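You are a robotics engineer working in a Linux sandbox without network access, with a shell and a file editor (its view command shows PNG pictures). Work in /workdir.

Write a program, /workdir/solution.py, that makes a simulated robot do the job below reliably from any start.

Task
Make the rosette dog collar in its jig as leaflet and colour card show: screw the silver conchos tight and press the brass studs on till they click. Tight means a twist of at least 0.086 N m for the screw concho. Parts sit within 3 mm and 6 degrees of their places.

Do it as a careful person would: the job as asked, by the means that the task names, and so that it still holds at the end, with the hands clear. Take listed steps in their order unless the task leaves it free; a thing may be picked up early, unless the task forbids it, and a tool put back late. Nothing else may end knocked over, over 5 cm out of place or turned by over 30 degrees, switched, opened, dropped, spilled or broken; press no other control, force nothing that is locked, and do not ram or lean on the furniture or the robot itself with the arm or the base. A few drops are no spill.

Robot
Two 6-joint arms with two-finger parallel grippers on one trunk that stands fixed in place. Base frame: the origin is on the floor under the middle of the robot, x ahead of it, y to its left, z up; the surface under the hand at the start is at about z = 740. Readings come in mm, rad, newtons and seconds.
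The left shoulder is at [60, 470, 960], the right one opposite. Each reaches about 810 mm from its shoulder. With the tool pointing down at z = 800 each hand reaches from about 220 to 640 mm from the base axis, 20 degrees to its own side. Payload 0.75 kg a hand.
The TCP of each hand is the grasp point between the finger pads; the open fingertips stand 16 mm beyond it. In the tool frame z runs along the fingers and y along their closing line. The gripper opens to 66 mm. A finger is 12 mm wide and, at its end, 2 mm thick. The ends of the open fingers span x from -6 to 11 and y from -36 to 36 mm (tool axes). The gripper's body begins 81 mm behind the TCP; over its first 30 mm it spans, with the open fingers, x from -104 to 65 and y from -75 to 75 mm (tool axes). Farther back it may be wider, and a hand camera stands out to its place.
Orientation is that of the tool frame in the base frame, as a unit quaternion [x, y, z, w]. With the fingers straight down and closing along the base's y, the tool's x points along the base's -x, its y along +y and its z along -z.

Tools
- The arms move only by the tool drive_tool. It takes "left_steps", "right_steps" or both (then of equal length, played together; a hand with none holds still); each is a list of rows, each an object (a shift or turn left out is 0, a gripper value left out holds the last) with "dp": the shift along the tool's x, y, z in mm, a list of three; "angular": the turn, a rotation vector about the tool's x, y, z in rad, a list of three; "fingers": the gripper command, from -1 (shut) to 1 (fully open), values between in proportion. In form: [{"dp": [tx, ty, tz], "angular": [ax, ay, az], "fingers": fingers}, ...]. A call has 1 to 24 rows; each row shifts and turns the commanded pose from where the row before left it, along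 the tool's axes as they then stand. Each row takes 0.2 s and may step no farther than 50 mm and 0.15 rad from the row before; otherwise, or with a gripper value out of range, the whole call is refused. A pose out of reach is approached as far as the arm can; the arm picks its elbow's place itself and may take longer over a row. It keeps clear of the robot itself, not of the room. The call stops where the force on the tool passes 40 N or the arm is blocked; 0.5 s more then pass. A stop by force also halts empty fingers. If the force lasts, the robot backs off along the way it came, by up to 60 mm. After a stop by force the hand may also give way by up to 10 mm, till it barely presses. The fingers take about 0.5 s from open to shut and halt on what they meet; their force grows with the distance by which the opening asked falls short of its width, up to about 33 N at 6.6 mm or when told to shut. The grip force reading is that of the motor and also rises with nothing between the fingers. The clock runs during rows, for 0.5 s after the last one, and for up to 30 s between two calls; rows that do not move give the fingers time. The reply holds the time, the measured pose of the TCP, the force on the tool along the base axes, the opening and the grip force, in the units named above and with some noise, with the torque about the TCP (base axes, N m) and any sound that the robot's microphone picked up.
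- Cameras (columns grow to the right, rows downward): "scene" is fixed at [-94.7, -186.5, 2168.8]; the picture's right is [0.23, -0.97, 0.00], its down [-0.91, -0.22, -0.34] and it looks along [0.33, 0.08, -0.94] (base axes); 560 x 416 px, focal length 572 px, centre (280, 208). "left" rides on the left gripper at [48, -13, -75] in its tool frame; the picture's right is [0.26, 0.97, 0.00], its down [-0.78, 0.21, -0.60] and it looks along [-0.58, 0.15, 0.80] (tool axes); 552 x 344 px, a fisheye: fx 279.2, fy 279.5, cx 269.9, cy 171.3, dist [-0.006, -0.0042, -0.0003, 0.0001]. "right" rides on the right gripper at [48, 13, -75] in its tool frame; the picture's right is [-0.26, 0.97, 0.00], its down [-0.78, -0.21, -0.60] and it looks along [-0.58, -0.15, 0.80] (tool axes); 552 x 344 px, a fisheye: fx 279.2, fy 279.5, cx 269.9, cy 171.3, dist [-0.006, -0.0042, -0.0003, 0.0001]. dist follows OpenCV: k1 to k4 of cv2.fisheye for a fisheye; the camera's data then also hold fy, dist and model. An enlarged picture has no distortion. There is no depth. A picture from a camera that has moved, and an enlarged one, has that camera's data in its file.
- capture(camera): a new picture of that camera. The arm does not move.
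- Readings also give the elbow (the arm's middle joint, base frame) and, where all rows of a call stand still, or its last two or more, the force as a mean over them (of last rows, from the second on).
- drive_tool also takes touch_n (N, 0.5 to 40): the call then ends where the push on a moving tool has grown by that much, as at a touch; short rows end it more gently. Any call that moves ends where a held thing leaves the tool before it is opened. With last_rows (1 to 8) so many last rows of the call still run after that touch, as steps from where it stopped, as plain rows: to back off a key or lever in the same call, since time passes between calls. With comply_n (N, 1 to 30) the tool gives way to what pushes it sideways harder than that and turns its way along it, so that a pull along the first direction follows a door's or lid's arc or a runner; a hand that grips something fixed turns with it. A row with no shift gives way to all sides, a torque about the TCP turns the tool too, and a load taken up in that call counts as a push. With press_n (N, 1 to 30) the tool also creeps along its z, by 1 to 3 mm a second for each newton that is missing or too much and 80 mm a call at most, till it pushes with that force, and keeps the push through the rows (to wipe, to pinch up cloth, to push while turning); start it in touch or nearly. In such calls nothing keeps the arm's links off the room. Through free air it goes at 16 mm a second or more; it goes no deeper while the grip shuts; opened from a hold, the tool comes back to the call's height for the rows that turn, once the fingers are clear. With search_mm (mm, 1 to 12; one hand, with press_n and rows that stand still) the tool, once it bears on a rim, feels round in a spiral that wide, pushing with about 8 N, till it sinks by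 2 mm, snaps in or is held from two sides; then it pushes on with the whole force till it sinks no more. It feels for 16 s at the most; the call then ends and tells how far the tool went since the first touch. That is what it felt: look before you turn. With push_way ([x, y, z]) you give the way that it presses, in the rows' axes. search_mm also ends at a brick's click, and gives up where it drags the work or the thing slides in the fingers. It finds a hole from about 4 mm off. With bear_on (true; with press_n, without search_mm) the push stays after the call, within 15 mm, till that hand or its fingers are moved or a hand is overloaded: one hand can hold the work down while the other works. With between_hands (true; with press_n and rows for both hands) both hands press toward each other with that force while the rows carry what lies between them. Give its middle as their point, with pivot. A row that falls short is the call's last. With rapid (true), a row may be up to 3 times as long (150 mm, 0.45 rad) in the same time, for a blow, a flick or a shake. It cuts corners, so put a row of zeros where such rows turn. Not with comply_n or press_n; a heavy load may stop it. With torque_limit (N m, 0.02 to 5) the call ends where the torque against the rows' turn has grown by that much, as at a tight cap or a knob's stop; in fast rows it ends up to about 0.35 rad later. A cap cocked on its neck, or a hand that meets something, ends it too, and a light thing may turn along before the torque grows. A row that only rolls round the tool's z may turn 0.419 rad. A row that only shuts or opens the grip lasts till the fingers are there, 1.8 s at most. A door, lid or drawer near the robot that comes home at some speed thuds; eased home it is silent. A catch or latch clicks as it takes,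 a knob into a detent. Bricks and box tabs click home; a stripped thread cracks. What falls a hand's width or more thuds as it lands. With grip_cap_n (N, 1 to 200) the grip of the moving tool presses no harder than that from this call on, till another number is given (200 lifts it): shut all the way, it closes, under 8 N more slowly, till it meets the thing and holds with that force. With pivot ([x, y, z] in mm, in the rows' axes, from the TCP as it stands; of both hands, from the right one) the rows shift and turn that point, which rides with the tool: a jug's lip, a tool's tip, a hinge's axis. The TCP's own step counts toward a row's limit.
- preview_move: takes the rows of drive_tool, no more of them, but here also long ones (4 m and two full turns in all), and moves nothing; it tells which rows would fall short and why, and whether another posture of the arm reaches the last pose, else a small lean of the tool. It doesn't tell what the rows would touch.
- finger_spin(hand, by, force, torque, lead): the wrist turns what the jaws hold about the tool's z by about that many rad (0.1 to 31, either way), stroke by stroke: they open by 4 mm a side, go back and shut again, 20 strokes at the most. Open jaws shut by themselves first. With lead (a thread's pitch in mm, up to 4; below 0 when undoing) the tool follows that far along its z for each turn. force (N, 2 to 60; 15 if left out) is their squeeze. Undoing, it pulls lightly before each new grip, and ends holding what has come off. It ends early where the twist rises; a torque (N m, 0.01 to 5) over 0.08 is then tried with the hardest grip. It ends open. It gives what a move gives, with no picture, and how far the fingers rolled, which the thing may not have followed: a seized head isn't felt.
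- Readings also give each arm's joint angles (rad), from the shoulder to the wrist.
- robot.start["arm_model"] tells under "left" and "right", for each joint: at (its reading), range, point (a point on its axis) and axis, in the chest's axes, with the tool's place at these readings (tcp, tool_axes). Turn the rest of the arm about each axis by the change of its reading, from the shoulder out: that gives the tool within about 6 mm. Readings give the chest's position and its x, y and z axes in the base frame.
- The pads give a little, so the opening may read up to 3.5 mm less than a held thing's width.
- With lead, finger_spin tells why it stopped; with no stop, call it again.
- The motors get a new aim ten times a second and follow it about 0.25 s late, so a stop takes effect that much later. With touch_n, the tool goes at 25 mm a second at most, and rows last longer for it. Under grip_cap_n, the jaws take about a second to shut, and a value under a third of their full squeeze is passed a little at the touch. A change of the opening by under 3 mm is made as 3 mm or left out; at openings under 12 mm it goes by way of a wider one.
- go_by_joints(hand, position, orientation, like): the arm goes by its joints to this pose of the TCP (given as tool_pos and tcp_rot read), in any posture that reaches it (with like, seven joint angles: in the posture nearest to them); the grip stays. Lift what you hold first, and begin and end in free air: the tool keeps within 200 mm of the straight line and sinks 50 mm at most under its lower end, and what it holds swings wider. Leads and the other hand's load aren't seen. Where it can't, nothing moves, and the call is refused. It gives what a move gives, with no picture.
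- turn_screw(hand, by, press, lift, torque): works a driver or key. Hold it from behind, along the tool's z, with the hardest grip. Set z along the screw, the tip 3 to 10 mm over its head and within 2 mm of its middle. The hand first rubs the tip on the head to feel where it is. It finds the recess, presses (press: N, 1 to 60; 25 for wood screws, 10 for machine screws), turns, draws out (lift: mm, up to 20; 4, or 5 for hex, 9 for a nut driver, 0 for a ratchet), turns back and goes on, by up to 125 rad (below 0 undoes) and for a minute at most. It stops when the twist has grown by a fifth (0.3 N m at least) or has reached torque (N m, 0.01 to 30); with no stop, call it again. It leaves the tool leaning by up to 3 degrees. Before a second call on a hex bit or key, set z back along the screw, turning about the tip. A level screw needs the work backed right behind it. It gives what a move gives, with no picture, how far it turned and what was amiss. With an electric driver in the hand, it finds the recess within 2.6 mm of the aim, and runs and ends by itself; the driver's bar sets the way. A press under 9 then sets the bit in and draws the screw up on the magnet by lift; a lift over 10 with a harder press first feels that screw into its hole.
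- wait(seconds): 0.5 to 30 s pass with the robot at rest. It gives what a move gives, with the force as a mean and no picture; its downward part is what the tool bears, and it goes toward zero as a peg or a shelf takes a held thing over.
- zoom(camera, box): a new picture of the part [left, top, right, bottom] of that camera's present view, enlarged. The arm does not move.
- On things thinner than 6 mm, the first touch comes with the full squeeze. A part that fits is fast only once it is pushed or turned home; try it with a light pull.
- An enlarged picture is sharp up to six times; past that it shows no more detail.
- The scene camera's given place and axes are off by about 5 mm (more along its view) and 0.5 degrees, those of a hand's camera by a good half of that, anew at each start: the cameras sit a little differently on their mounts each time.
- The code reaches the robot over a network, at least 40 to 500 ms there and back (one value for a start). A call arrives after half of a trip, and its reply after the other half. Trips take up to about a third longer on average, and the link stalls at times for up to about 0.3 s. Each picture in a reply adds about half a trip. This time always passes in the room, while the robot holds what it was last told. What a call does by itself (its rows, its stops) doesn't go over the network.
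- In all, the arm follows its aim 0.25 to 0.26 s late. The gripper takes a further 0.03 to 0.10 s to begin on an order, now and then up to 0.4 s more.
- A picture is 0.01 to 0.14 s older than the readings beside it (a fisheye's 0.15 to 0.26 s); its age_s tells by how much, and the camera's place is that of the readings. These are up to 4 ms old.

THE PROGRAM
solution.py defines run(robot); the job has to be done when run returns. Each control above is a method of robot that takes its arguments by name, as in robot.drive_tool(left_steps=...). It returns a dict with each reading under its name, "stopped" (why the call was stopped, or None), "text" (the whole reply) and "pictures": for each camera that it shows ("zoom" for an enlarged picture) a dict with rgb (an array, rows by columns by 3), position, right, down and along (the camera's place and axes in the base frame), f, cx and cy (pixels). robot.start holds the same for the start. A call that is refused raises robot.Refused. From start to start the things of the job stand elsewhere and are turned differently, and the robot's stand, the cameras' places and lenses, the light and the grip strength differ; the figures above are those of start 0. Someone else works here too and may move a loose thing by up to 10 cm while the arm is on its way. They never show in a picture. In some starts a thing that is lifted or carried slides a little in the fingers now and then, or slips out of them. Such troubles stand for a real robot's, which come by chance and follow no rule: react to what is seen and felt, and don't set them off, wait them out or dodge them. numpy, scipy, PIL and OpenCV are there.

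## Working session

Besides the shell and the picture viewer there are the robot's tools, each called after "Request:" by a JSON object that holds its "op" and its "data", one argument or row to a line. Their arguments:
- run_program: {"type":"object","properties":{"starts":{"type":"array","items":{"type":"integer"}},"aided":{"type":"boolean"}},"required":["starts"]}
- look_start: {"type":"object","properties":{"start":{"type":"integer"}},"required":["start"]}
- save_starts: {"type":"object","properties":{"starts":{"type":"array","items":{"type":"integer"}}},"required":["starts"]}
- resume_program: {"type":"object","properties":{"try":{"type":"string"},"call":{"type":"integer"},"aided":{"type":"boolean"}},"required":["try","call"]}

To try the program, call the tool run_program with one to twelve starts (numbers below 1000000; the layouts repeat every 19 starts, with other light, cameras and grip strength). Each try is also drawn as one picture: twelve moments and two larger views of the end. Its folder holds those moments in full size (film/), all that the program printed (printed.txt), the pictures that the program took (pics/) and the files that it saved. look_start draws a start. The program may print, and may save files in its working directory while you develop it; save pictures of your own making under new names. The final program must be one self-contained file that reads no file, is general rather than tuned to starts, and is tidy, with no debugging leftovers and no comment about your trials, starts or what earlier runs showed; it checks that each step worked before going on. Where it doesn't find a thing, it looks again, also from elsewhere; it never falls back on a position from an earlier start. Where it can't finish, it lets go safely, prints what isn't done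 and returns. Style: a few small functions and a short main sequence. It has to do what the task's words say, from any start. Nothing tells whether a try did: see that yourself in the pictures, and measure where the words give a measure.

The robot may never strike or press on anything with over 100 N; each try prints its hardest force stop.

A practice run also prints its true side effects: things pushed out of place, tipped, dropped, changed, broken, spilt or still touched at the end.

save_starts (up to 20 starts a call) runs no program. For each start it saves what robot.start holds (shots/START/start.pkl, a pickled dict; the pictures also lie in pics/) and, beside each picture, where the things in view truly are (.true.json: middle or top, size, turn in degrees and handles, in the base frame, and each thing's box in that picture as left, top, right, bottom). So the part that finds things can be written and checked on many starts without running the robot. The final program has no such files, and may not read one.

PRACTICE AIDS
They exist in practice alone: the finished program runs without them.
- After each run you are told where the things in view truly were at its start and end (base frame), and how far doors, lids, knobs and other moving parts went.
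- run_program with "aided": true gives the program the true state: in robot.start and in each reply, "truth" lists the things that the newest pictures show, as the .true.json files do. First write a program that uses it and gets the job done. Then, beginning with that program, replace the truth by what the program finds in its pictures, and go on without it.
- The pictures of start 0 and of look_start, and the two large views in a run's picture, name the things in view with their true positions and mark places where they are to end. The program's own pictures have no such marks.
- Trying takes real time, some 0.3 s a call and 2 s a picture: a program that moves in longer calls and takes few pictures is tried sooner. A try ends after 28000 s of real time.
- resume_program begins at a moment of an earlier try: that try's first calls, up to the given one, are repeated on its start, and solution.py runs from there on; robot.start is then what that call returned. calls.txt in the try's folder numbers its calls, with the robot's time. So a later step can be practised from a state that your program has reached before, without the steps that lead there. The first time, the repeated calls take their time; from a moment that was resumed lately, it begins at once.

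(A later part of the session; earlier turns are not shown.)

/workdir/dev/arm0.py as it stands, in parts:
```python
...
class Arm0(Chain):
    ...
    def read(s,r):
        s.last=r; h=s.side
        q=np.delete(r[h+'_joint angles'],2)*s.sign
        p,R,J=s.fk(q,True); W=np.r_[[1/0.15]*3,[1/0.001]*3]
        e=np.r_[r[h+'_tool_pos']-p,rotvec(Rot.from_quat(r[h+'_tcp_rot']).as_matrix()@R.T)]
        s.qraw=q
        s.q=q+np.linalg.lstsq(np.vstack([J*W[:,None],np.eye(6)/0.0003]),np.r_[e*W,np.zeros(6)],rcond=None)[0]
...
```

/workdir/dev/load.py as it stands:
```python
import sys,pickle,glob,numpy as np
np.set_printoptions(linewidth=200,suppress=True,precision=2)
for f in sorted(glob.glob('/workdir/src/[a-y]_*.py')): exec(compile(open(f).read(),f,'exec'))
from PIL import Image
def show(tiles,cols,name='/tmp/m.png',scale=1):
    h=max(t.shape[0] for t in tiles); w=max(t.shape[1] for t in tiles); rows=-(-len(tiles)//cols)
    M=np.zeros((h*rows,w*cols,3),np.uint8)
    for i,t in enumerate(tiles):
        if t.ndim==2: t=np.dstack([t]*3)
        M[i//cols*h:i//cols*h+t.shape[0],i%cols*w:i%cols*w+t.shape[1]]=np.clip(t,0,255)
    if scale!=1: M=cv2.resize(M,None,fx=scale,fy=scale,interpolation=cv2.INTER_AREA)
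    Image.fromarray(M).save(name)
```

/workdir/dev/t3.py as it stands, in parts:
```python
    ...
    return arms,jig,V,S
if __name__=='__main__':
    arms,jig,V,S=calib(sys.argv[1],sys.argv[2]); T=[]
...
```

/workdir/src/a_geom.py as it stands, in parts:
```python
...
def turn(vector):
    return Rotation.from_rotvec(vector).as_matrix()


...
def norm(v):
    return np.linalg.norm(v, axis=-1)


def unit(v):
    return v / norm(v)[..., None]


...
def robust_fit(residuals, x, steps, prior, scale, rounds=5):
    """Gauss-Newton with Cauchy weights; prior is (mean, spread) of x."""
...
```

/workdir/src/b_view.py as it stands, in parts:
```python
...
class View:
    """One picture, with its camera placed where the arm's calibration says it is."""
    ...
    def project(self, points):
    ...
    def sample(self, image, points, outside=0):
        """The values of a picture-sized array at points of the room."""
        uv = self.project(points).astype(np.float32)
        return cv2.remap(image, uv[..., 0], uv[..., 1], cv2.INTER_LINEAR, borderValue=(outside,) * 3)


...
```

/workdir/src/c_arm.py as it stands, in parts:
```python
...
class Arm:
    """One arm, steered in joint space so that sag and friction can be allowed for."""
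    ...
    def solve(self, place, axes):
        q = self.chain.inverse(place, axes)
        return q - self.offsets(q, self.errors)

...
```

Request:
{"op": "run_program", "data": {
  "starts": [10,11,12,13,14,15,16,17,18],
  "aided": true
}}

```text
start 10: the program ran to its end; ended at 181 s after 66 calls; force stops 0; side effects: none; picture: runs/020_start10/film.png
truly, at the start (base frame, mm): face strap middle [507.0, -34.0, 756.0], turned -91.0 degrees; large leather rosette middle [489.0, 293.0, 760.0], turned -102.0 degrees; large leather rosette middle [477.0, 237.0, 760.0], turned -102.0 degrees; large leather rosette middle [502.0, 350.0, 760.0], turned -102.0 degrees; small leather rosette middle [418.0, 249.0, 760.0], turned -102.0 degrees; small leather rosette middle [443.0, 363.0, 760.0], turned -102.0 degrees; small leather rosette middle [431.0, 306.0, 760.0], turned -102.0 degrees; screw concho middle [418.0, -11.0, 745.0], turned -104.0 degrees; screw concho middle [501.0, -245.0, 745.0], turned -20.0 degrees; screw concho middle [547.0, -361.0, 745.0], turned -165.0 degrees; brass stud middle [444.0, 90.0, 746.0], turned 74.0 degrees; brass stud middle [458.0, 43.0, 746.0], turned -109.0 degrees; brass stud middle [388.0, 65.0, 746.0], turned -79.0 degrees; brass stud middle [407.0, -213.0, 746.0], turned -176.0 degrees; brass stud middle [464.0, -397.0, 746.0], turned -106.0 degrees; brass stud middle [452.0, -163.0, 746.0], turned 69.0 degrees
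truly, at the end (base frame, mm): face strap middle [507.0, -34.0, 756.0], turned -91.0 degrees; large leather rosette middle [489.0, 293.0, 760.0], turned -102.0 degrees; large leather rosette middle [477.0, 237.0, 760.0], turned -102.0 degrees; large leather rosette middle [502.0, 350.0, 760.0], turned -102.0 degrees; small leather rosette middle [418.0, 249.0, 760.0], turned -102.0 degrees; small leather rosette middle [443.0, 363.0, 760.0], turned -102.0 degrees; small leather rosette middle [431.0, 306.0, 760.0], turned -102.0 degrees; screw concho middle [418.0, -11.0, 745.0], turned -104.0 degrees; screw concho middle [501.0, -245.0, 745.0], turned -20.0 degrees; screw concho middle [547.0, -361.0, 745.0], turned -165.0 degrees; brass stud middle [444.0, 90.0, 746.0], turned 74.0 degrees; brass stud middle [458.0, 43.0, 746.0], turned -109.0 degrees; brass stud middle [388.0, 65.0, 746.0], turned -79.0 degrees; brass stud middle [407.0, -213.0, 746.0], turned -176.0 degrees; brass stud middle [464.0, -397.0, 746.0], turned -106.0 degrees; brass stud middle [452.0, -163.0, 746.0], turned 69.0 degrees
none
none
jig [586.68 -36.98]

start 11: the program ran to its end; ended at 196 s after 65 calls; force stops 0; side effects: none; picture: runs/020_start11/film.png
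truly, at the start (base frame, mm): face strap middle [407.0, 3.0, 756.0], turned -95.0 degrees; large leather rosette middle [379.0, 335.0, 760.0], turned -96.0 degrees; large leather rosette middle [373.0, 277.0, 760.0], turned -96.0 degrees; large leather rosette middle [385.0, 392.0, 760.0], turned -96.0 degrees; small leather rosette middle [314.0, 283.0, 760.0], turned -96.0 degrees; small leather rosette middle [325.0, 398.0, 760.0], turned -96.0 degrees; small leather rosette middle [319.0, 340.0, 760.0], turned -96.0 degrees; screw concho middle [423.0, -400.0, 745.0], turned -110.0 degrees; screw concho middle [343.0, -340.0, 745.0], turned 154.0 degrees; screw concho middle [341.0, -84.0, 745.0], turned -14.0 degrees; brass stud middle [384.0, 222.0, 746.0], turned -2.0 degrees; brass stud middle [440.0, -278.0, 746.0], turned 100.0 degrees; brass stud middle [330.0, 113.0, 746.0], turned -107.0 degrees; brass stud middle [303.0, -2.0, 746.0], turned 62.0 degrees; brass stud middle [415.0, -238.0, 746.0], turned -72.0 degrees; brass stud middle [291.0, 172.0, 746.0], turned 61.0 degrees
truly, at the end (base frame, mm): face strap middle [407.0, 3.0, 756.0], turned -95.0 degrees; large leather rosette middle [379.0, 335.0, 760.0], turned -96.0 degrees; large leather rosette middle [373.0, 277.0, 760.0], turned -96.0 degrees; large leather rosette middle [385.0, 392.0, 760.0], turned -96.0 degrees; small leather rosette middle [314.0, 283.0, 760.0], turned -96.0 degrees; small leather rosette middle [325.0, 398.0, 760.0], turned -96.0 degrees; small leather rosette middle [319.0, 340.0, 760.0], turned -96.0 degrees; screw concho middle [423.0, -400.0, 745.0], turned -110.0 degrees; screw concho middle [343.0, -340.0, 745.0], turned 154.0 degrees; screw concho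 middle [341.0, -84.0, 745.0], turned -14.0 degrees; brass stud middle [384.0, 222.0, 746.0], turned -2.0 degrees; brass stud middle [440.0, -278.0, 746.0], turned 100.0 degrees; brass stud middle [330.0, 113.0, 746.0], turned -107.0 degrees; brass stud middle [303.0, -2.0, 746.0], turned 62.0 degrees; brass stud middle [415.0, -238.0, 746.0], turned -72.0 degrees; brass stud middle [291.0, 172.0, 746.0], turned 61.0 degrees
none
none
jig [489.52  20.92]

start 12: the program ran to its end; ended at 194 s after 68 calls; force stops 0; side effects: none; picture: runs/020_start12/film.png
truly, at the start (base frame, mm): face strap middle [488.0, 78.0, 756.0], turned -102.0 degrees; large leather rosette middle [504.0, 348.0, 760.0], turned -89.0 degrees; large leather rosette middle [505.0, 290.0, 760.0], turned -89.0 degrees; large leather rosette middle [503.0, 406.0, 760.0], turned -89.0 degrees; small leather rosette middle [446.0, 289.0, 760.0], turned -89.0 degrees; small leather rosette middle [443.0, 405.0, 760.0], turned -89.0 degrees; small leather rosette middle [444.0, 347.0, 760.0], turned -89.0 degrees; screw concho middle [415.0, 51.0, 745.0], turned -8.0 degrees; screw concho middle [393.0, -223.0, 745.0], turned -141.0 degrees; screw concho middle [490.0, -122.0, 745.0], turned -128.0 degrees; brass stud middle [376.0, 329.0, 746.0], turned 41.0 degrees; brass stud middle [407.0, 212.0, 746.0], turned 66.0 degrees; brass stud middle [398.0, -139.0, 746.0], turned 38.0 degrees; brass stud middle [468.0, -195.0, 746.0], turned -171.0 degrees; brass stud middle [623.0, -310.0, 746.0], turned 82.0 degrees; brass stud middle [507.0, -181.0, 746.0], turned 159.0 degrees
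truly, at the end (base frame, mm): face strap middle [488.0, 78.0, 756.0], turned -102.0 degrees; large leather rosette middle [504.0, 348.0, 760.0], turned -89.0 degrees; large leather rosette middle [505.0, 290.0, 760.0], turned -89.0 degrees; large leather rosette middle [503.0, 406.0, 760.0], turned -89.0 degrees; small leather rosette middle [446.0, 289.0, 760.0], turned -89.0 degrees; small leather rosette middle [443.0, 405.0, 760.0], turned -89.0 degrees; small leather rosette middle [444.0, 347.0, 760.0], turned -89.0 degrees; screw concho middle [415.0, 51.0, 745.0], turned -8.0 degrees; screw concho middle [393.0, -223.0, 745.0], turned -141.0 degrees; screw concho middle [490.0, -122.0, 745.0], turned -128.0 degrees; brass stud middle [376.0, 329.0, 746.0], turned 41.0 degrees; brass stud middle [407.0, 212.0, 746.0], turned 66.0 degrees; brass stud middle [398.0, -139.0, 746.0], turned 38.0 degrees; brass stud middle [468.0, -195.0, 746.0], turned -171.0 degrees; brass stud middle [623.0, -310.0, 746.0], turned 82.0 degrees; letter n slug middle [482.0, -580.0, 751.0], turned -90.0 degrees
none
none
jig [593.77  67.45]

start 13: the program ran to its end; ended at 191 s after 68 calls; force stops 0; side effects: none; picture: runs/020_start13/film.png
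truly, at the start (base frame, mm): face strap middle [394.0, 108.0, 756.0], turned -85.0 degrees; large leather rosette middle [382.0, 413.0, 760.0], turned -82.0 degrees; large leather rosette middle [390.0, 355.0, 760.0], turned -82.0 degrees; large leather rosette middle [374.0, 470.0, 760.0], turned -82.0 degrees; small leather rosette middle [330.0, 347.0, 760.0], turned -82.0 degrees; small leather rosette middle [314.0, 462.0, 760.0], turned -82.0 degrees; small leather rosette middle [322.0, 405.0, 760.0], turned -82.0 degrees; screw concho middle [287.0, 18.0, 745.0], turned 73.0 degrees; screw concho middle [546.0, -229.0, 745.0], turned -146.0 degrees; screw concho middle [419.0, -274.0, 745.0], turned 112.0 degrees; brass stud middle [338.0, 73.0, 746.0], turned 42.0 degrees; brass stud middle [411.0, -103.0, 746.0], turned -168.0 degrees; brass stud middle [363.0, -137.0, 746.0], turned -141.0 degrees; brass stud middle [332.0, 168.0, 746.0], turned -54.0 degrees; brass stud middle [329.0, 281.0, 746.0], turned -69.0 degrees; brass stud middle [305.0, -160.0, 746.0], turned 122.0 degrees
truly, at the end (base frame, mm): face strap middle [394.0, 108.0, 756.0], turned -85.0 degrees; large leather rosette middle [382.0, 413.0, 760.0], turned -82.0 degrees; large leather rosette middle [390.0, 355.0, 760.0], turned -82.0 degrees; large leather rosette middle [374.0, 470.0, 760.0], turned -82.0 degrees; small leather rosette middle [330.0, 347.0, 760.0], turned -82.0 degrees; small leather rosette middle [314.0, 462.0, 760.0], turned -82.0 degrees; small leather rosette middle [322.0, 405.0, 760.0], turned -82.0 degrees; screw concho middle [287.0, 18.0, 745.0], turned 73.0 degrees; screw concho middle [546.0, -229.0, 745.0], turned -146.0 degrees; screw concho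 middle [419.0, -274.0, 745.0], turned 112.0 degrees; brass stud middle [363.0, -137.0, 746.0], turned -141.0 degrees; brass stud middle [332.0, 168.0, 746.0], turned -54.0 degrees; brass stud middle [329.0, 281.0, 746.0], turned -69.0 degrees; brass stud middle [305.0, -160.0, 746.0], turned 122.0 degrees; letter h slug middle [452.0, -580.0, 751.0], turned -90.0 degrees; letter n slug middle [382.0, -580.0, 751.0], turned -90.0 degrees
none
none
jig [486.15  72.36]

start 14: the program ran to its end; ended at 176 s after 65 calls; force stops 0; side effects: none; picture: runs/020_start14/film.png
truly, at the start (base frame, mm): face strap middle [443.0, -26.0, 756.0], turned -93.0 degrees; large leather rosette middle [420.0, 322.0, 760.0], turned -92.0 degrees; large leather rosette middle [418.0, 264.0, 760.0], turned -92.0 degrees; large leather rosette middle [422.0, 379.0, 760.0], turned -92.0 degrees; small leather rosette middle [358.0, 265.0, 760.0], turned -92.0 degrees; small leather rosette middle [362.0, 381.0, 760.0], turned -92.0 degrees; small leather rosette middle [360.0, 323.0, 760.0], turned -92.0 degrees; screw concho middle [466.0, -264.0, 745.0], turned 61.0 degrees; screw concho middle [409.0, -254.0, 745.0], turned 143.0 degrees; screw concho middle [368.0, -334.0, 745.0], turned 165.0 degrees; brass stud middle [346.0, -83.0, 746.0], turned -111.0 degrees; brass stud middle [381.0, -66.0, 746.0], turned -140.0 degrees; brass stud middle [440.0, 191.0, 746.0], turned 177.0 degrees; brass stud middle [370.0, -17.0, 746.0], turned -160.0 degrees; brass stud middle [492.0, 34.0, 746.0], turned -85.0 degrees; brass stud middle [347.0, 113.0, 746.0], turned -36.0 degrees
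truly, at the end (base frame, mm): face strap middle [443.0, -26.0, 756.0], turned -93.0 degrees; large leather rosette middle [420.0, 322.0, 760.0], turned -92.0 degrees; large leather rosette middle [418.0, 264.0, 760.0], turned -92.0 degrees; large leather rosette middle [422.0, 379.0, 760.0], turned -92.0 degrees; small leather rosette middle [358.0, 265.0, 760.0], turned -92.0 degrees; small leather rosette middle [362.0, 381.0, 760.0], turned -92.0 degrees; small leather rosette middle [360.0, 323.0, 760.0], turned -92.0 degrees; screw concho middle [466.0, -264.0, 745.0], turned 61.0 degrees; screw concho middle [409.0, -254.0, 745.0], turned 143.0 degrees; screw concho middle [368.0, -334.0, 745.0], turned 165.0 degrees; brass stud middle [346.0, -83.0, 746.0], turned -111.0 degrees; brass stud middle [381.0, -66.0, 746.0], turned -140.0 degrees; brass stud middle [440.0, 191.0, 746.0], turned 177.0 degrees; brass stud middle [370.0, -17.0, 746.0], turned -160.0 degrees; brass stud middle [492.0, 34.0, 746.0], turned -85.0 degrees; brass stud middle [347.0, 113.0, 746.0], turned -36.0 degrees
none
none
jig [538.09  21.6 ]

start 15: the program ran to its end; ended at 181 s after 67 calls; force stops 0; side effects: none; picture: runs/020_start15/film.png
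truly, at the start (base frame, mm): face strap middle [401.0, -15.0, 756.0], turned -89.0 degrees; large leather rosette middle [387.0, 296.0, 760.0], turned -92.0 degrees; large leather rosette middle [384.0, 238.0, 760.0], turned -92.0 degrees; large leather rosette middle [389.0, 354.0, 760.0], turned -92.0 degrees; small leather rosette middle [324.0, 240.0, 760.0], turned -92.0 degrees; small leather rosette middle [329.0, 356.0, 760.0], turned -92.0 degrees; small leather rosette middle [327.0, 298.0, 760.0], turned -92.0 degrees; screw concho middle [343.0, 140.0, 745.0], turned -76.0 degrees; screw concho middle [307.0, 74.0, 745.0], turned -157.0 degrees; screw concho middle [389.0, -331.0, 745.0], turned -26.0 degrees; brass stud middle [272.0, -60.0, 746.0], turned -29.0 degrees; brass stud middle [567.0, 289.0, 746.0], turned -54.0 degrees; brass stud middle [271.0, 300.0, 746.0], turned -82.0 degrees; brass stud middle [345.0, -159.0, 746.0], turned -1.0 degrees; brass stud middle [301.0, -303.0, 746.0], turned 42.0 degrees; brass stud middle [378.0, -215.0, 746.0], turned -154.0 degrees
truly, at the end (base frame, mm): face strap middle [401.0, -15.0, 756.0], turned -89.0 degrees; large leather rosette middle [387.0, 296.0, 760.0], turned -92.0 degrees; large leather rosette middle [384.0, 238.0, 760.0], turned -92.0 degrees; large leather rosette middle [389.0, 354.0, 760.0], turned -92.0 degrees; small leather rosette middle [324.0, 240.0, 760.0], turned -92.0 degrees; small leather rosette middle [329.0, 356.0, 760.0], turned -92.0 degrees; small leather rosette middle [327.0, 298.0, 760.0], turned -92.0 degrees; screw concho middle [343.0, 140.0, 745.0], turned -76.0 degrees; screw concho middle [307.0, 74.0, 745.0], turned -157.0 degrees; screw concho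 middle [389.0, -331.0, 745.0], turned -26.0 degrees; brass stud middle [272.0, -60.0, 746.0], turned -29.0 degrees; brass stud middle [567.0, 289.0, 746.0], turned -54.0 degrees; brass stud middle [271.0, 300.0, 746.0], turned -82.0 degrees; brass stud middle [345.0, -159.0, 746.0], turned -1.0 degrees; brass stud middle [301.0, -303.0, 746.0], turned 42.0 degrees; brass stud middle [378.0, -215.0, 746.0], turned -154.0 degrees
none
none
jig [488.34  20.7 ]

start 16: the program ran to its end; ended at 173 s after 65 calls; force stops 0; side effects: none; picture: runs/020_start16/film.png
truly, at the start (base frame, mm): face strap middle [405.0, 26.0, 756.0], turned -94.0 degrees; large leather rosette middle [396.0, 356.0, 760.0], turned -90.0 degrees; large leather rosette middle [396.0, 298.0, 760.0], turned -90.0 degrees; large leather rosette middle [397.0, 414.0, 760.0], turned -90.0 degrees; small leather rosette middle [336.0, 298.0, 760.0], turned -90.0 degrees; small leather rosette middle [337.0, 414.0, 760.0], turned -90.0 degrees; small leather rosette middle [336.0, 356.0, 760.0], turned -90.0 degrees; screw concho middle [459.0, -328.0, 745.0], turned -21.0 degrees; screw concho middle [454.0, -276.0, 745.0], turned 6.0 degrees; screw concho middle [325.0, 34.0, 745.0], turned 124.0 degrees; brass stud middle [295.0, 196.0, 746.0], turned -29.0 degrees; brass stud middle [340.0, 172.0, 746.0], turned 98.0 degrees; brass stud middle [429.0, -208.0, 746.0], turned 67.0 degrees; brass stud middle [355.0, -212.0, 746.0], turned 70.0 degrees; brass stud middle [341.0, -132.0, 746.0], turned -5.0 degrees; brass stud middle [302.0, -128.0, 746.0], turned 137.0 degrees
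truly, at the end (base frame, mm): face strap middle [405.0, 26.0, 756.0], turned -94.0 degrees; large leather rosette middle [396.0, 356.0, 760.0], turned -90.0 degrees; large leather rosette middle [396.0, 298.0, 760.0], turned -90.0 degrees; large leather rosette middle [397.0, 414.0, 760.0], turned -90.0 degrees; small leather rosette middle [336.0, 298.0, 760.0], turned -90.0 degrees; small leather rosette middle [337.0, 414.0, 760.0], turned -90.0 degrees; small leather rosette middle [336.0, 356.0, 760.0], turned -90.0 degrees; screw concho middle [459.0, -328.0, 745.0], turned -21.0 degrees; screw concho middle [454.0, -276.0, 745.0], turned 6.0 degrees; screw concho middle [325.0, 34.0, 745.0], turned 124.0 degrees; brass stud middle [295.0, 196.0, 746.0], turned -29.0 degrees; brass stud middle [340.0, 172.0, 746.0], turned 98.0 degrees; brass stud middle [429.0, -208.0, 746.0], turned 67.0 degrees; brass stud middle [355.0, -212.0, 746.0], turned 70.0 degrees; brass stud middle [341.0, -132.0, 746.0], turned -5.0 degrees; brass stud middle [302.0, -128.0, 746.0], turned 137.0 degrees
none
none
jig [488.1   22.91]

start 17: the program ran to its end; ended at 191 s after 65 calls; force stops 0; side effects: none; picture: runs/020_start17/film.png
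truly, at the start (base frame, mm): face strap middle [360.0, -70.0, 756.0], turned -88.0 degrees; large leather rosette middle [345.0, 243.0, 760.0], turned -95.0 degrees; large leather rosette middle [340.0, 185.0, 760.0], turned -95.0 degrees; large leather rosette middle [349.0, 301.0, 760.0], turned -95.0 degrees; small leather rosette middle [280.0, 190.0, 760.0], turned -95.0 degrees; small leather rosette middle [290.0, 306.0, 760.0], turned -95.0 degrees; small leather rosette middle [285.0, 248.0, 760.0], turned -95.0 degrees; screw concho middle [245.0, -384.0, 745.0], turned 23.0 degrees; screw concho middle [235.0, -323.0, 745.0], turned -82.0 degrees; screw concho middle [287.0, -97.0, 745.0], turned 25.0 degrees; brass stud middle [258.0, 5.0, 746.0], turned 83.0 degrees; brass stud middle [290.0, 93.0, 746.0], turned 145.0 degrees; brass stud middle [265.0, -30.0, 746.0], turned -51.0 degrees; brass stud middle [299.0, -305.0, 746.0], turned 140.0 degrees; brass stud middle [354.0, -486.0, 746.0], turned 101.0 degrees; brass stud middle [293.0, -197.0, 746.0], turned 53.0 degrees
truly, at the end (base frame, mm): face strap middle [360.0, -70.0, 756.0], turned -88.0 degrees; large leather rosette middle [345.0, 243.0, 760.0], turned -95.0 degrees; large leather rosette middle [340.0, 185.0, 760.0], turned -95.0 degrees; large leather rosette middle [349.0, 301.0, 760.0], turned -95.0 degrees; small leather rosette middle [280.0, 190.0, 760.0], turned -95.0 degrees; small leather rosette middle [290.0, 306.0, 760.0], turned -95.0 degrees; small leather rosette middle [285.0, 248.0, 760.0], turned -95.0 degrees; screw concho middle [245.0, -384.0, 745.0], turned 23.0 degrees; screw concho middle [287.0, -97.0, 745.0], turned 25.0 degrees; brass stud middle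 [258.0, 5.0, 746.0], turned 83.0 degrees; brass stud middle [290.0, 93.0, 746.0], turned 145.0 degrees; brass stud middle [265.0, -30.0, 746.0], turned -51.0 degrees; brass stud middle [299.0, -305.0, 746.0], turned 140.0 degrees; brass stud middle [354.0, -486.0, 746.0], turned 101.0 degrees; brass stud middle [293.0, -197.0, 746.0], turned 53.0 degrees; colour card middle [524.0, -511.0, 808.0], turned -91.0 degrees
none
jig [430.61 -77.67]

start 18: the program ran to its end; ended at 192 s after 65 calls; force stops 0; side effects: none; picture: runs/020_start18/film.png
truly, at the start (base frame, mm): face strap middle [404.0, 11.0, 756.0], turned -90.0 degrees; large leather rosette middle [364.0, 305.0, 760.0], turned -86.0 degrees; large leather rosette middle [369.0, 247.0, 760.0], turned -86.0 degrees; large leather rosette middle [360.0, 363.0, 760.0], turned -86.0 degrees; small leather rosette middle [309.0, 242.0, 760.0], turned -86.0 degrees; small leather rosette middle [300.0, 358.0, 760.0], turned -86.0 degrees; small leather rosette middle [304.0, 300.0, 760.0], turned -86.0 degrees; screw concho middle [381.0, -235.0, 745.0], turned -52.0 degrees; screw concho middle [337.0, -244.0, 745.0], turned -141.0 degrees; screw concho middle [493.0, -286.0, 745.0], turned -99.0 degrees; brass stud middle [288.0, 89.0, 746.0], turned -147.0 degrees; brass stud middle [346.0, -177.0, 746.0], turned -144.0 degrees; brass stud middle [360.0, 24.0, 746.0], turned -78.0 degrees; brass stud middle [306.0, -57.0, 746.0], turned -13.0 degrees; brass stud middle [320.0, 115.0, 746.0], turned -179.0 degrees; brass stud middle [296.0, -101.0, 746.0], turned 22.0 degrees
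truly, at the end (base frame, mm): face strap middle [404.0, 11.0, 756.0], turned -90.0 degrees; large leather rosette middle [364.0, 305.0, 760.0], turned -86.0 degrees; large leather rosette middle [369.0, 247.0, 760.0], turned -86.0 degrees; large leather rosette middle [360.0, 363.0, 760.0], turned -86.0 degrees; small leather rosette middle [309.0, 242.0, 760.0], turned -86.0 degrees; small leather rosette middle [300.0, 358.0, 760.0], turned -86.0 degrees; small leather rosette middle [304.0, 300.0, 760.0], turned -86.0 degrees; screw concho middle [381.0, -235.0, 745.0], turned -52.0 degrees; screw concho middle [337.0, -244.0, 745.0], turned -141.0 degrees; screw concho middle [493.0, -286.0, 745.0], turned -99.0 degrees; brass stud middle [288.0, 89.0, 746.0], turned -147.0 degrees; brass stud middle [346.0, -177.0, 746.0], turned -144.0 degrees; brass stud middle [360.0, 24.0, 746.0], turned -78.0 degrees; brass stud middle [306.0, -57.0, 746.0], turned -13.0 degrees; brass stud middle [320.0, 115.0, 746.0], turned -179.0 degrees; brass stud middle [296.0, -101.0, 746.0], turned 22.0 degrees
none
none
jig [480.19 -18.66]
```

```bash
cd /workdir
cat > dev/sv.py <<'E'
exec(open('/workdir/dev/load.py').read())
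class Fake:
    def __init__(s,start): s.start=start
def load(i,run=None):
    run=run or glob.glob(f'/workdir/runs/0[12][90]_start{i}')[-1] if run is None and 0 else (run or f'/workdir/runs/{"019" if i<10 else "020"}_start{i}')
    L=pickle.load(open(run+'/log.pkl','rb')); st=pickle.load(open(f'/workdir/shots/{i%19}/start.pkl','rb'))
    arms=[Arm(Fake(st),h) for h in('left','right')]; V=[]; T={}
    for l in L:
        if l[0]=='pic' and l[2]['tag']:
            a=arms[l[1]=='right']; d=l[2]; a.q=d['q']; a.width=d['width']; a.errors=d['errors'].copy(); v=View(d['picture'],a); v.tag=d['tag']; v.call=d['call']; v.err=d['errors']; V.append(v)
            for t in d['truth'] or []: T[(t['name'],tuple(t['centre']))]=t
    return arms,V,list(T.values())
E
python3 - <<'E'
exec(open('/workdir/dev/sv.py').read())
arms,V,T=load(8)
show([v.rgb for v in V[:8]+V[12:]],3)
print([(t['name'],t['centre'],t['size'],t['yaw']) for t in T if not any(k in t['name'] for k in('stud','leather','concho'))])
E
```

```text
[('face strap', [518.0, -7.0, 756.0], [336.0, 24.0, 4.0], -89.0)]
```

View /tmp/m.png

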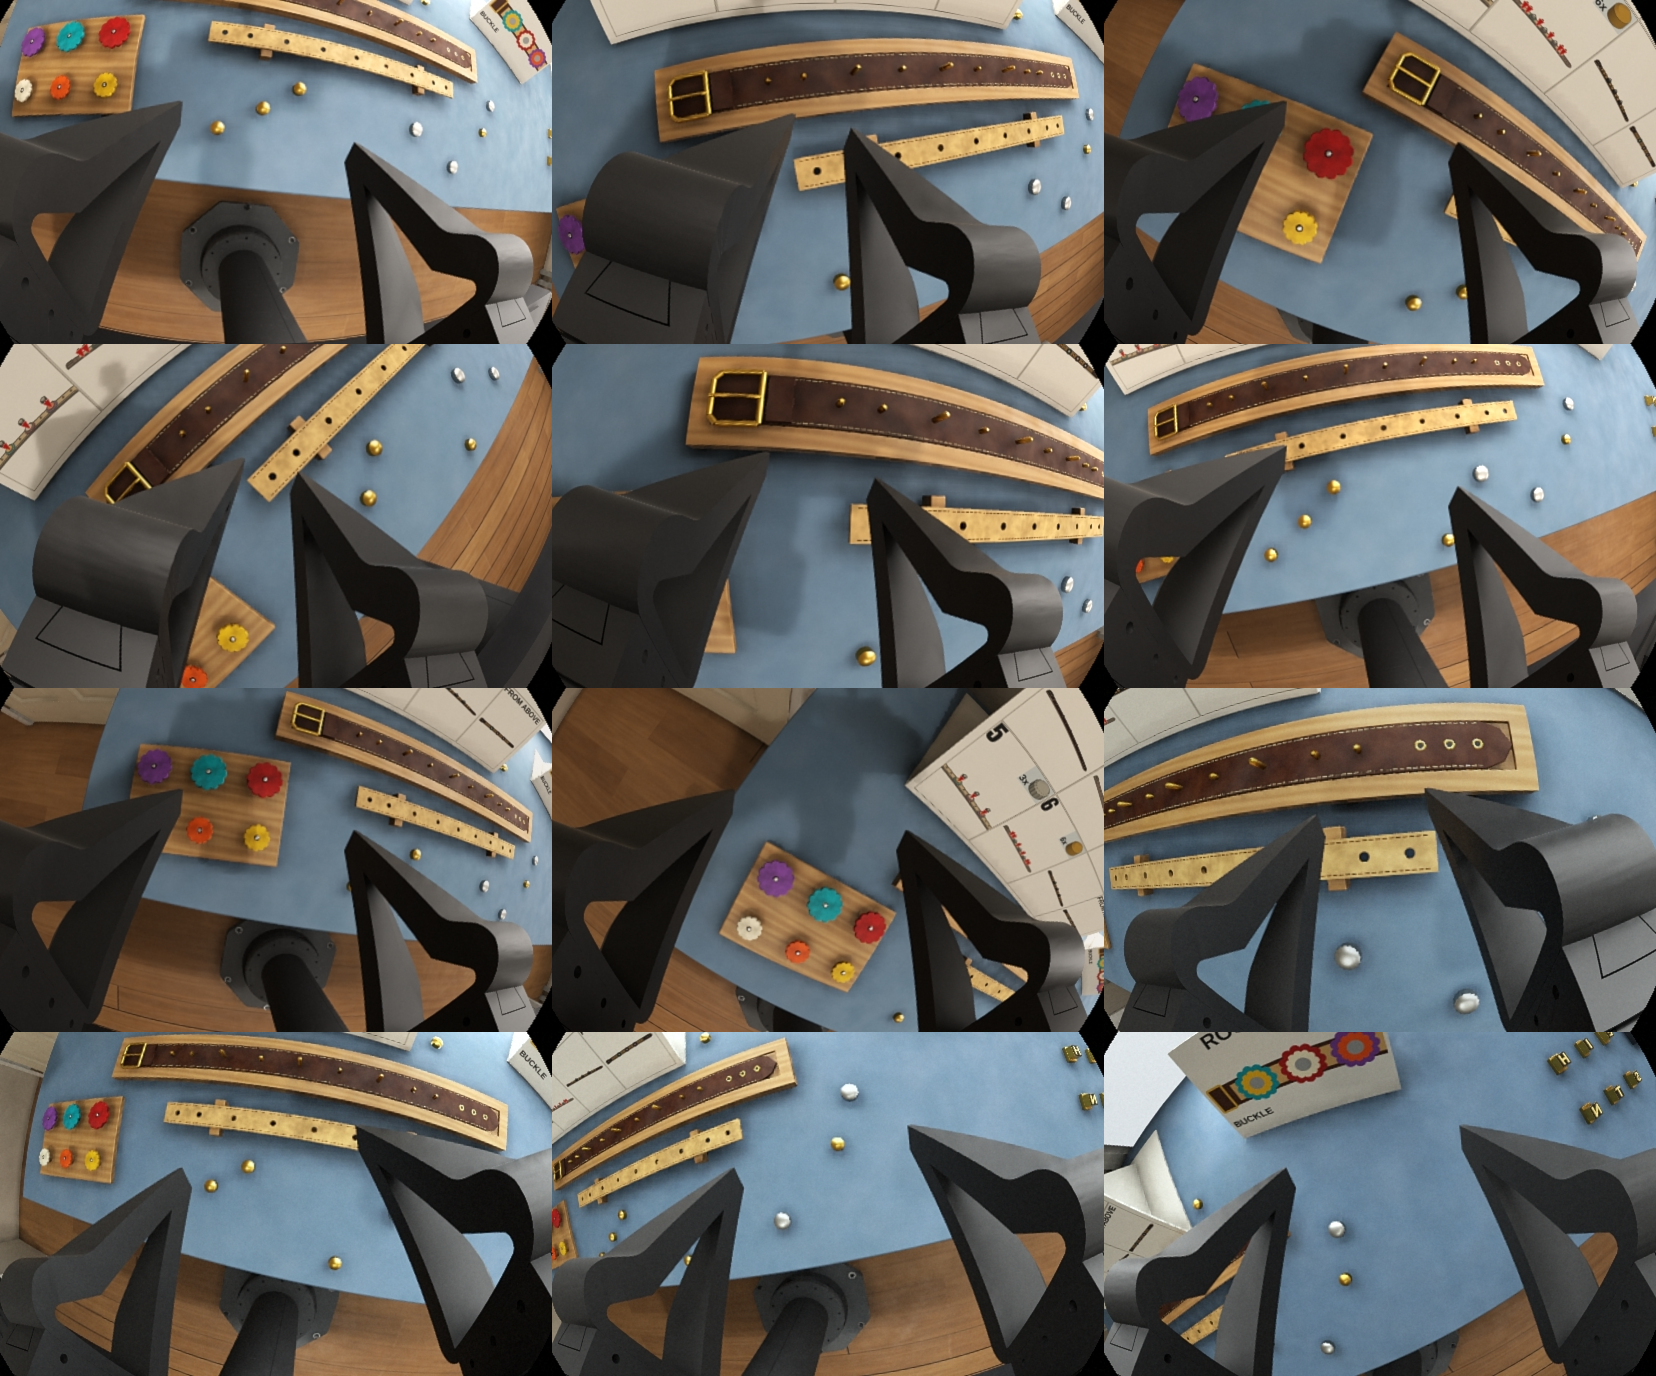

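```bash
cd /workdir && cat > dev/t4.py <<'E'
exec(open('/workdir/dev/sv.py').read())
def tip_corners(width,side,S):
    a0,t0,a1,t1,y0,y1,a2=S
    return np.array([[sx*a,side*(width/2+y),z] for z,rows in((16,((a0,y0),(a0,y0+t0))),(-6,((a1,y1),(a2,y1+t1)))) for a,y in rows for sx in(-1,1)])
def cam(v,e):
    v.tcp=np.zeros(3); v.tool=np.eye(3); v.eye=v.mount+e[:3]; v.axes=turn(e[3:6])@v.gaze
def edges(v,S):
    out=[]
    for side in(-1,1):
        C=tip_corners(v.width,side,S); h=cv2.convexHull(v.project(C).astype(np.float32),returnPoints=False)[:,0]
        for i,j in zip(h,np.roll(h,-1)):
            if min(i,j)<4:
                n=int(norm(C[i]-C[j])/2)
                for s in np.linspace(0,1,n+2)[1:-1]: out.append((side,i,j,s))
    return np.array(out)
def pts(v,E,S):
    C=np.array([tip_corners(v.width,s,S) for s in(-1,1)]); k=(E[:,0]>0).astype(int); a=C[k,E[:,1].astype(int)]; b=C[k,E[:,2].astype(int)]
    return a+(b-a)*E[:,3:],unit(b-a)
def trace(v,P,T,reach):
    px=v.project(P); al=unit(v.project(P+T*0.1)-px); n=al[:,::-1]*[1,-1]
    off=np.arange(-reach-2,reach+2.1,0.5); u,w=(px[:,None]+off[:,None]*n[:,None]).astype(np.float32).transpose(2,0,1)
    pr=cv2.remap(v.lin,u,w,cv2.INTER_LINEAR)
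    f=ndimage.gaussian_filter1d(pr,1.2,axis=1,order=1)*2
    b=np.argmax((f*(1-0.3*(off/reach)**2))[:,4:-4],1)+4; r=np.arange(len(P)); a,p,c=(f[r,b+k] for k in(-1,0,1))
    ok=(p>0.3)&(p>=np.maximum(a,c)); sh=off[b]+0.25*(a-c)/np.minimum(a-2*p+c,-1e-9)
    return ok,px+sh[:,None]*n,n
if __name__=='__main__':
  S=np.array([6,2,12.5,9.7,0,0,12.5]); D=[]
  for i in range(19):
    arms,V,T=load(i)
    for a in arms:
        vs=[v for v in V if v.arm is a]
        for v in vs: v.lin=np.sqrt(cv2.GaussianBlur(v.rgb.astype(np.float32),(0,0),0.7).max(2))
        D.append([vs,np.zeros(6),None])
  sp=np.r_[[3]*3,[0.005]*3]
  def res(d,e,S):
    o=[]
    for v,E,px,n in d[2]: cam(v,e); o.append(((v.project(pts(v,E,S)[0])-px)*n).sum(1))
    return np.concatenate(o)
  for it,(reach,sc) in enumerate([(14,3),(8,1.5),(4,0.8),(3,0.5),(2,0.4),(2,0.3)]):
    A=np.zeros((7,7)); b=np.zeros(7); rr=[]
    for d in D:
        d[2]=[]
        for v in d[0]:
            cam(v,d[1]); E=edges(v,S); ok,px,n=trace(v,*pts(v,E,S),reach); d[2].append((v,E[ok],px[ok],n[ok]))
        d[1]=robust_fit(lambda e:res(d,e,S),d[1],sp/100,(0*sp,sp/4),sc,3)
        r=res(d,d[1],S); rr.append(np.median(abs(r)))
        Js=np.array([(res(d,d[1],S+k)-r)/0.01 for k in np.eye(7)*0.01]).T; Je=np.array([(res(d,d[1]+k,S)-r)/k.sum() for k in np.diag(sp/100)]).T
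        w=1/(sc**2+r**2); Hee=Je.T*w@Je+np.diag(16/sp**2); Hes=Je.T*w@Js; ge=Je.T*w@r+d[1]*16/sp**2
        A+=Js.T*w@Js-Hes.T@np.linalg.solve(Hee,Hes); b+=Js.T*w@r-Hes.T@np.linalg.solve(Hee,ge)
    if it>0: S=S-np.linalg.solve(A+np.eye(7)*1,b)
    Em=np.array([d[1] for d in D])*[1,1,1,1e3,1e3,1e3]
    print(it,S,'med',np.median(rr),max(rr),'mean',Em.mean(0),'sd',Em.std(0))
  tiles=[]
  for d in D[:12]:
    v,E,px,n=d[2][1 if len(tiles)%2 else 0]; cam(v,d[1]); im=cv2.resize(v.rgb[70:230,140:410],None,fx=2,fy=2,interpolation=cv2.INTER_CUBIC)
    for p in v.project(pts(v,edges(v,S),S)[0]): cv2.circle(im,tuple(np.rint((p-[140,70])*2+0.5).astype(int).tolist()),1,(255,0,0),-1)
    tiles.append(im)
  show(tiles,3); print(Em)
E
time python3 dev/t4.py
```

```text
0 [ 6.   2.  12.5  9.7  0.   0.  12.5] med 2.594120874100772 4.733893199338665 mean [-1.35  0.3   1.92 -0.01 -0.17 -0.17] sd [1.27 1.13 0.83 0.45 0.35 0.55]
1 [ 4.95  2.43 10.25 11.33  0.14  0.58 10.35] med 2.0129523441061905 3.419927570833064 mean [-1.52  0.32  2.07  0.02 -0.49 -0.23] sd [1.52 1.3  0.94 0.67 0.49 0.85]
2 [ 4.58  3.51 10.28 10.48  0.12  1.01 10.17] med 0.8856107421543108 1.9261030538888892 mean [-1.72  0.31  1.16 -0.1  -0.42 -0.08] sd [1.59 1.42 1.37 0.88 0.46 1.42]
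3 [ 4.5   3.87 10.92  9.97  0.06  1.41 10.03] med 0.5356140282468866 1.21635231935486 mean [-1.62  0.29  0.39 -0.22 -0.77  0.21] sd [1.71 1.5  1.72 1.08 0.64 1.85]
4 [ 4.5   3.99 11.36  9.72  0.03  1.67  9.95] med 0.35548531000690387 0.6567780061161648 mean [-1.62  0.29  0.1  -0.19 -0.71  0.3 ] sd [1.75 1.55 1.86 1.13 0.57 1.93]
5 [ 4.52  3.95 11.69  9.63  0.    1.83  9.85] med 0.3364497604677549 0.6927503680197212 mean [-1.63  0.28 -0.04 -0.15 -0.77  0.29] sd [1.77 1.57 1.91 1.35 0.59 2.16]
[[ 1.01  1.9  -0.14 -1.15 -0.98  1.89]
 [-3.58 -0.87  1.06 -0.93 -0.81  1.05]
 [ 1.95  1.93  0.11 -0.77 -0.24  0.96]
 [-3.58 -0.92  2.8  -0.45 -0.39  0.41]
 [-1.17 -0.07  0.01  0.87 -1.1  -3.73]
 [-1.29  0.52  1.98  0.4  -0.4  -2.19]
 [-2.82  1.41  0.53 -0.27 -0.48  0.64]
 [-2.84  3.48  0.89 -1.68 -1.1  -2.07]
 [-3.12 -2.09 -1.37  0.6  -1.33 -0.89]
 [ 0.66  1.16 -2.65 -0.53 -0.67 -0.52]
 [-2.6  -1.43 -1.67  2.53 -1.8  -1.59]
 [-2.82 -3.2   1.44  0.44 -1.51  0.56]
 [-2.74 -0.26  1.81 -0.55 -1.02  2.83]
 [-2.79  1.11 -0.43 -0.46 -0.53 -0.07]
 [-0.16 -0.53 -4.36  2.3  -1.42 -1.4 ]
 [ 0.79 -1.7  -0.28  1.16 -0.16  0.06]
 [ 0.64  1.   -0.18 -0.31 -1.5   1.26]
 [-3.5   0.12  0.21 -0.1  -0.45 -0.09]
 [-4.52  1.    1.29 -1.06 -1.38  4.75]
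 [-4.   -2.39  4.16  1.71  0.16 -1.55]
 [-1.04  0.74 -1.6   2.21 -1.21 -2.83]
 [-1.71 -1.9   2.74 -0.65  0.18  0.88]
 [-2.91  1.79 -1.6  -2.61 -1.43  4.81]
 [-1.05 -0.45  1.19 -2.   -0.05  3.85]
 [-0.67  0.31  0.01  1.17 -0.04 -0.36]
 [-1.9   2.1   1.08 -1.15 -0.1  -1.34]
 [-2.52  2.38 -1.75  1.08 -1.15 -0.68]
 [-0.36  1.02  2.74  1.13  0.39 -3.57]
 [-2.55  1.46 -1.34 -1.84 -1.46  0.8 ]
 [-1.78  1.85 -1.74 -0.09 -1.56 -0.51]
 [-2.02 -2.4  -4.2  -0.16 -1.45  0.18]
 [-5.43  1.38  3.27 -1.39 -0.85  2.07]
 [-2.22 -0.38  0.59 -2.1  -0.21  3.86]
 [-0.66 -0.19 -0.93 -1.07 -0.4   2.01]
 [ 0.44  1.84 -0.13 -1.23 -0.55  3.52]
 [ 2.32  2.57 -1.17 -1.64 -0.26  1.05]
 [ 0.23 -0.3  -2.    2.82 -1.46 -3.3 ]
 [-1.43 -1.25 -2.04  0.14 -0.55  0.2 ]]
real	0m8.409s
user	0m8.176s
sys	0m0.428s
```

View /tmp/m.png

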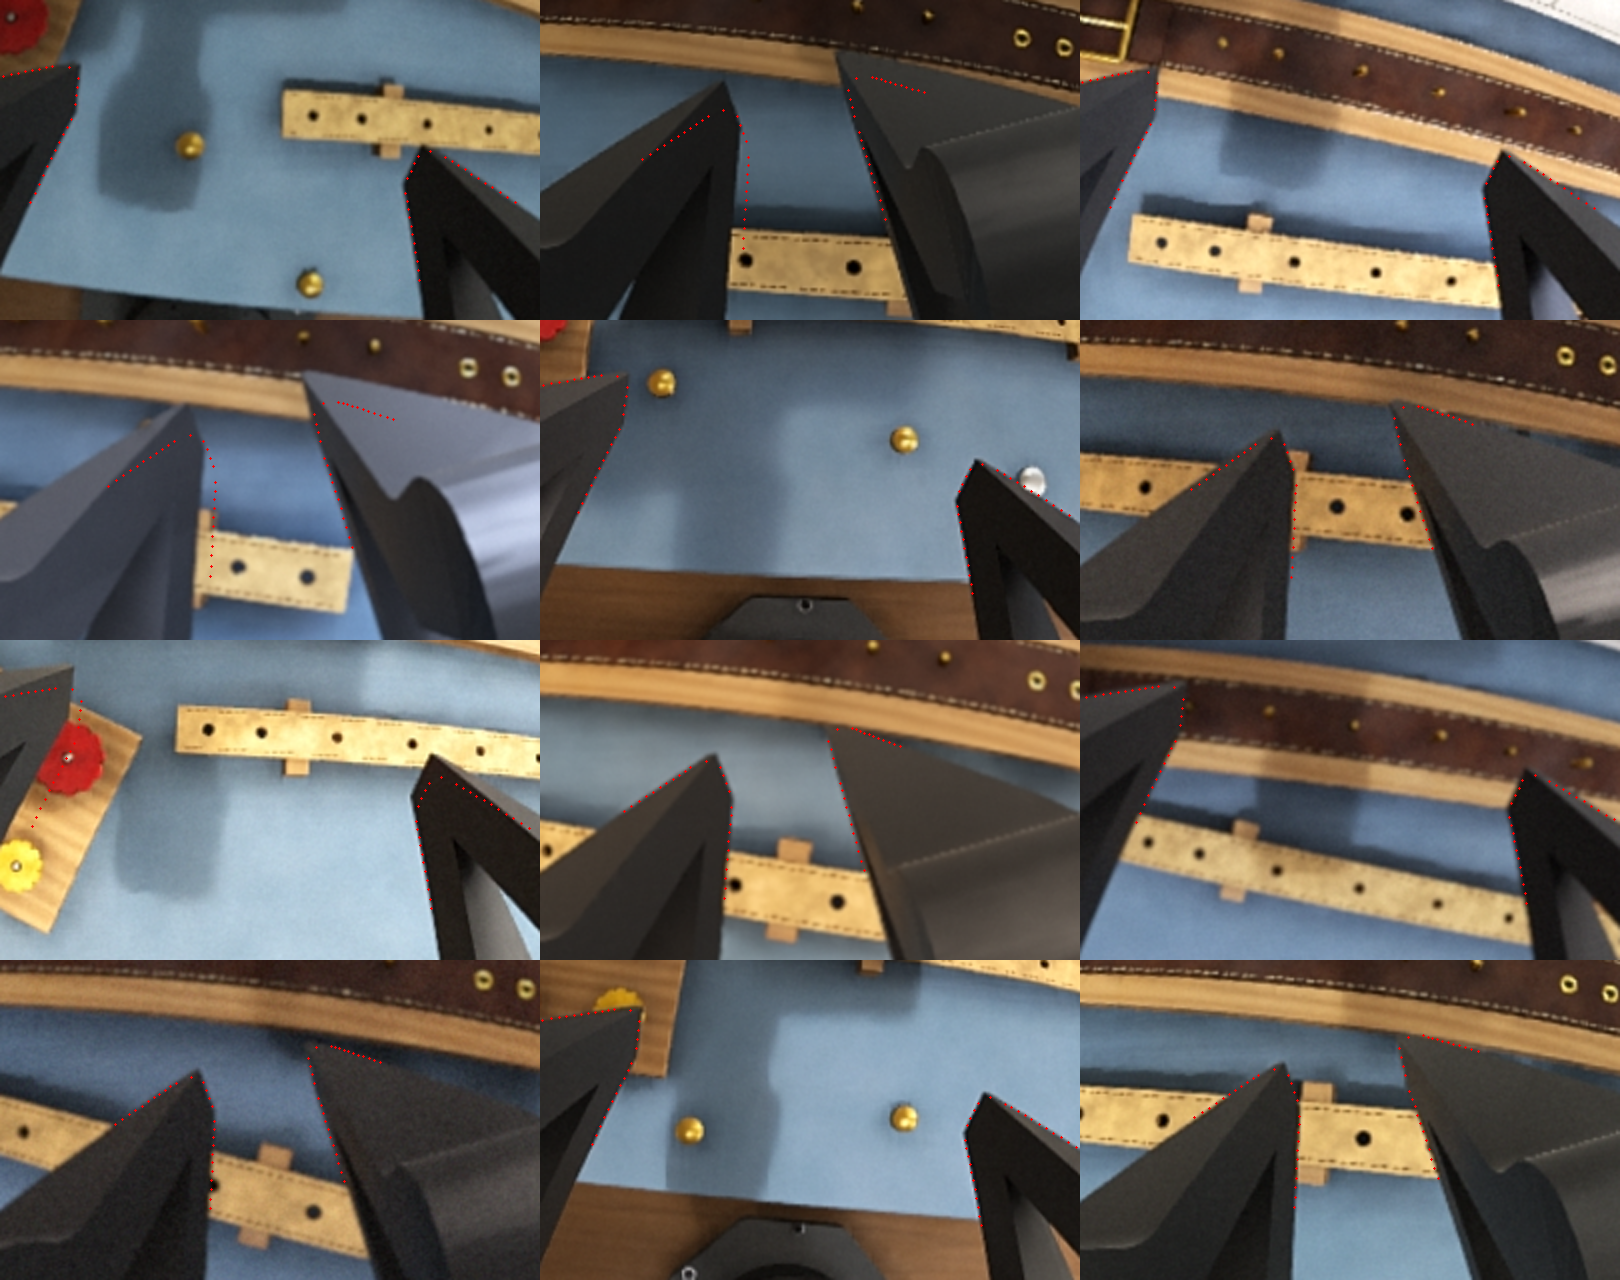

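```bash
cd /workdir && python3 - <<'E'
s=open('dev/t4.py').read()
a=s.index("def tip_corners"); b=s.index("def cam")
s=s[:a]+'''def tip_corners(width,side,S):
    C=S.reshape(8,3).copy(); C[:,1]=side*(C[:,1]+width/2); return C
'''+s[b:]
s=s.replace("S=np.array([6,2,12.5,9.7,0,0,12.5]); D=[]","S=np.array([[-4,0,16],[5,0,16],[-4,2,16],[5,2,16],[-10.5,0,-6],[12.5,0,-6],[-10.5,11,-6],[12.5,11,-6]],float).ravel(); S0=S.copy(); D=[]")
s=s.replace("  for it,(reach,sc) in enumerate([(14,3),(8,1.5),(4,0.8),(3,0.5),(2,0.4),(2,0.3)]):","""  def coarse(d):
    G=np.stack(np.meshgrid(np.arange(-7,7.1,.7),np.arange(-7,7.1,.7),np.arange(-7,7.1,2)),-1).reshape(-1,3); tot=0
    for v in d[0]:
        cam(v,np.zeros(6)); P,T=pts(v,edges(v,S),S); n=unit(v.project(P+T*.1)-v.project(P))[:,::-1]*[1,-1]
        g=np.dstack(np.gradient(cv2.GaussianBlur(v.lin,(0,0),1.))[::-1]); tot=tot+np.clip((v.sample(g,P[None]-G[:,None])*n).sum(2),0,.5).sum(1)
    d[1]=np.r_[G[tot.argmax()],0,0,0]
  for it,(reach,sc) in enumerate([(4,1.5),(4,1),(4,0.8),(3,0.5),(4,1),(3,0.5),(2,0.4),(2,0.3),(2,.3)]):
    if it in(0,4):
        for d in D: coarse(d)""")
s=s.replace("(7,7)","(24,24)").replace("np.zeros(7)","np.zeros(24)").replace("np.eye(7)*0.01","np.eye(24)*0.01").replace("if it>0: S=S-np.linalg.solve(A+np.eye(7)*1,b)","pw=np.tile([1,1,1.],8)*2; pw[14::3]=1e4; pw[[1,4,13,16]]=300; S=S-np.linalg.solve(A+np.diag(pw),b+pw*(S-S0))")
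s=s.replace("print(it,S,'med'","print(it,'med'").replace("; print(Em)","; print(S.reshape(8,3))")
open('dev/t4.py','w').write(s)
E
time python3 dev/t4.py
```

```text
0 med 1.1841987905483997 1.571193213169921 mean [-2.02  0.46  1.32 -0.1  -0.6  -0.11] sd [2.3  1.68 1.69 0.47 0.52 0.67]
1 med 0.6886985882495766 1.0597004348189574 mean [-0.74  0.43 -0.35 -0.07 -0.13 -0.15] sd [2.36 1.7  1.77 0.87 0.56 0.92]
2 med 0.5218789109999995 0.9311114635307867 mean [-0.19  0.42 -0.3  -0.04 -0.21 -0.23] sd [2.4  1.7  1.82 1.12 0.68 1.26]
3 med 0.4572693431941967 0.8875829503574466 mean [-0.04  0.42 -0.19 -0.04 -0.51 -0.14] sd [2.43 1.7  1.87 1.26 0.76 1.45]
4 med 0.6456358751026082 0.9769798859322372 mean [ 0.33  0.42  0.13 -0.08 -0.76 -0.19] sd [2.46 1.73 1.91 0.66 0.64 1.1 ]
5 med 0.5002203329237629 0.7857277022498157 mean [ 0.11  0.41 -0.12 -0.37 -0.75  0.18] sd [2.47 1.74 1.95 1.03 0.68 1.83]
6 med 0.3624343499585366 0.5936690277329296 mean [-0.01  0.4  -0.3  -0.43 -0.66  0.08] sd [2.47 1.72 1.98 1.22 0.65 2.04]
7 med 0.3498730217042369 0.5973601965468165 mean [-0.03  0.4  -0.43 -0.35 -0.92 -0.1 ] sd [2.47 1.72 2.01 1.45 0.76 2.3 ]
8 med 0.3500407964341008 0.5607861187980188 mean [-0.04  0.39 -0.52 -0.33 -0.77 -0.26] sd [2.47 1.72 2.02 1.47 0.74 2.39]
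[[ -2.21  -0.03  15.75]
 [  6.43  -0.04  15.68]
 [ -4.     2.    16.  ]
 [  6.62   1.75  18.01]
 [ -8.8    1.53  -6.  ]
 [  8.32   0.47  -6.  ]
 [-10.5   11.    -6.  ]
 [ 11.8   11.82  -6.  ]]
real	0m22.483s
user	0m20.466s
sys	0m2.717s
```

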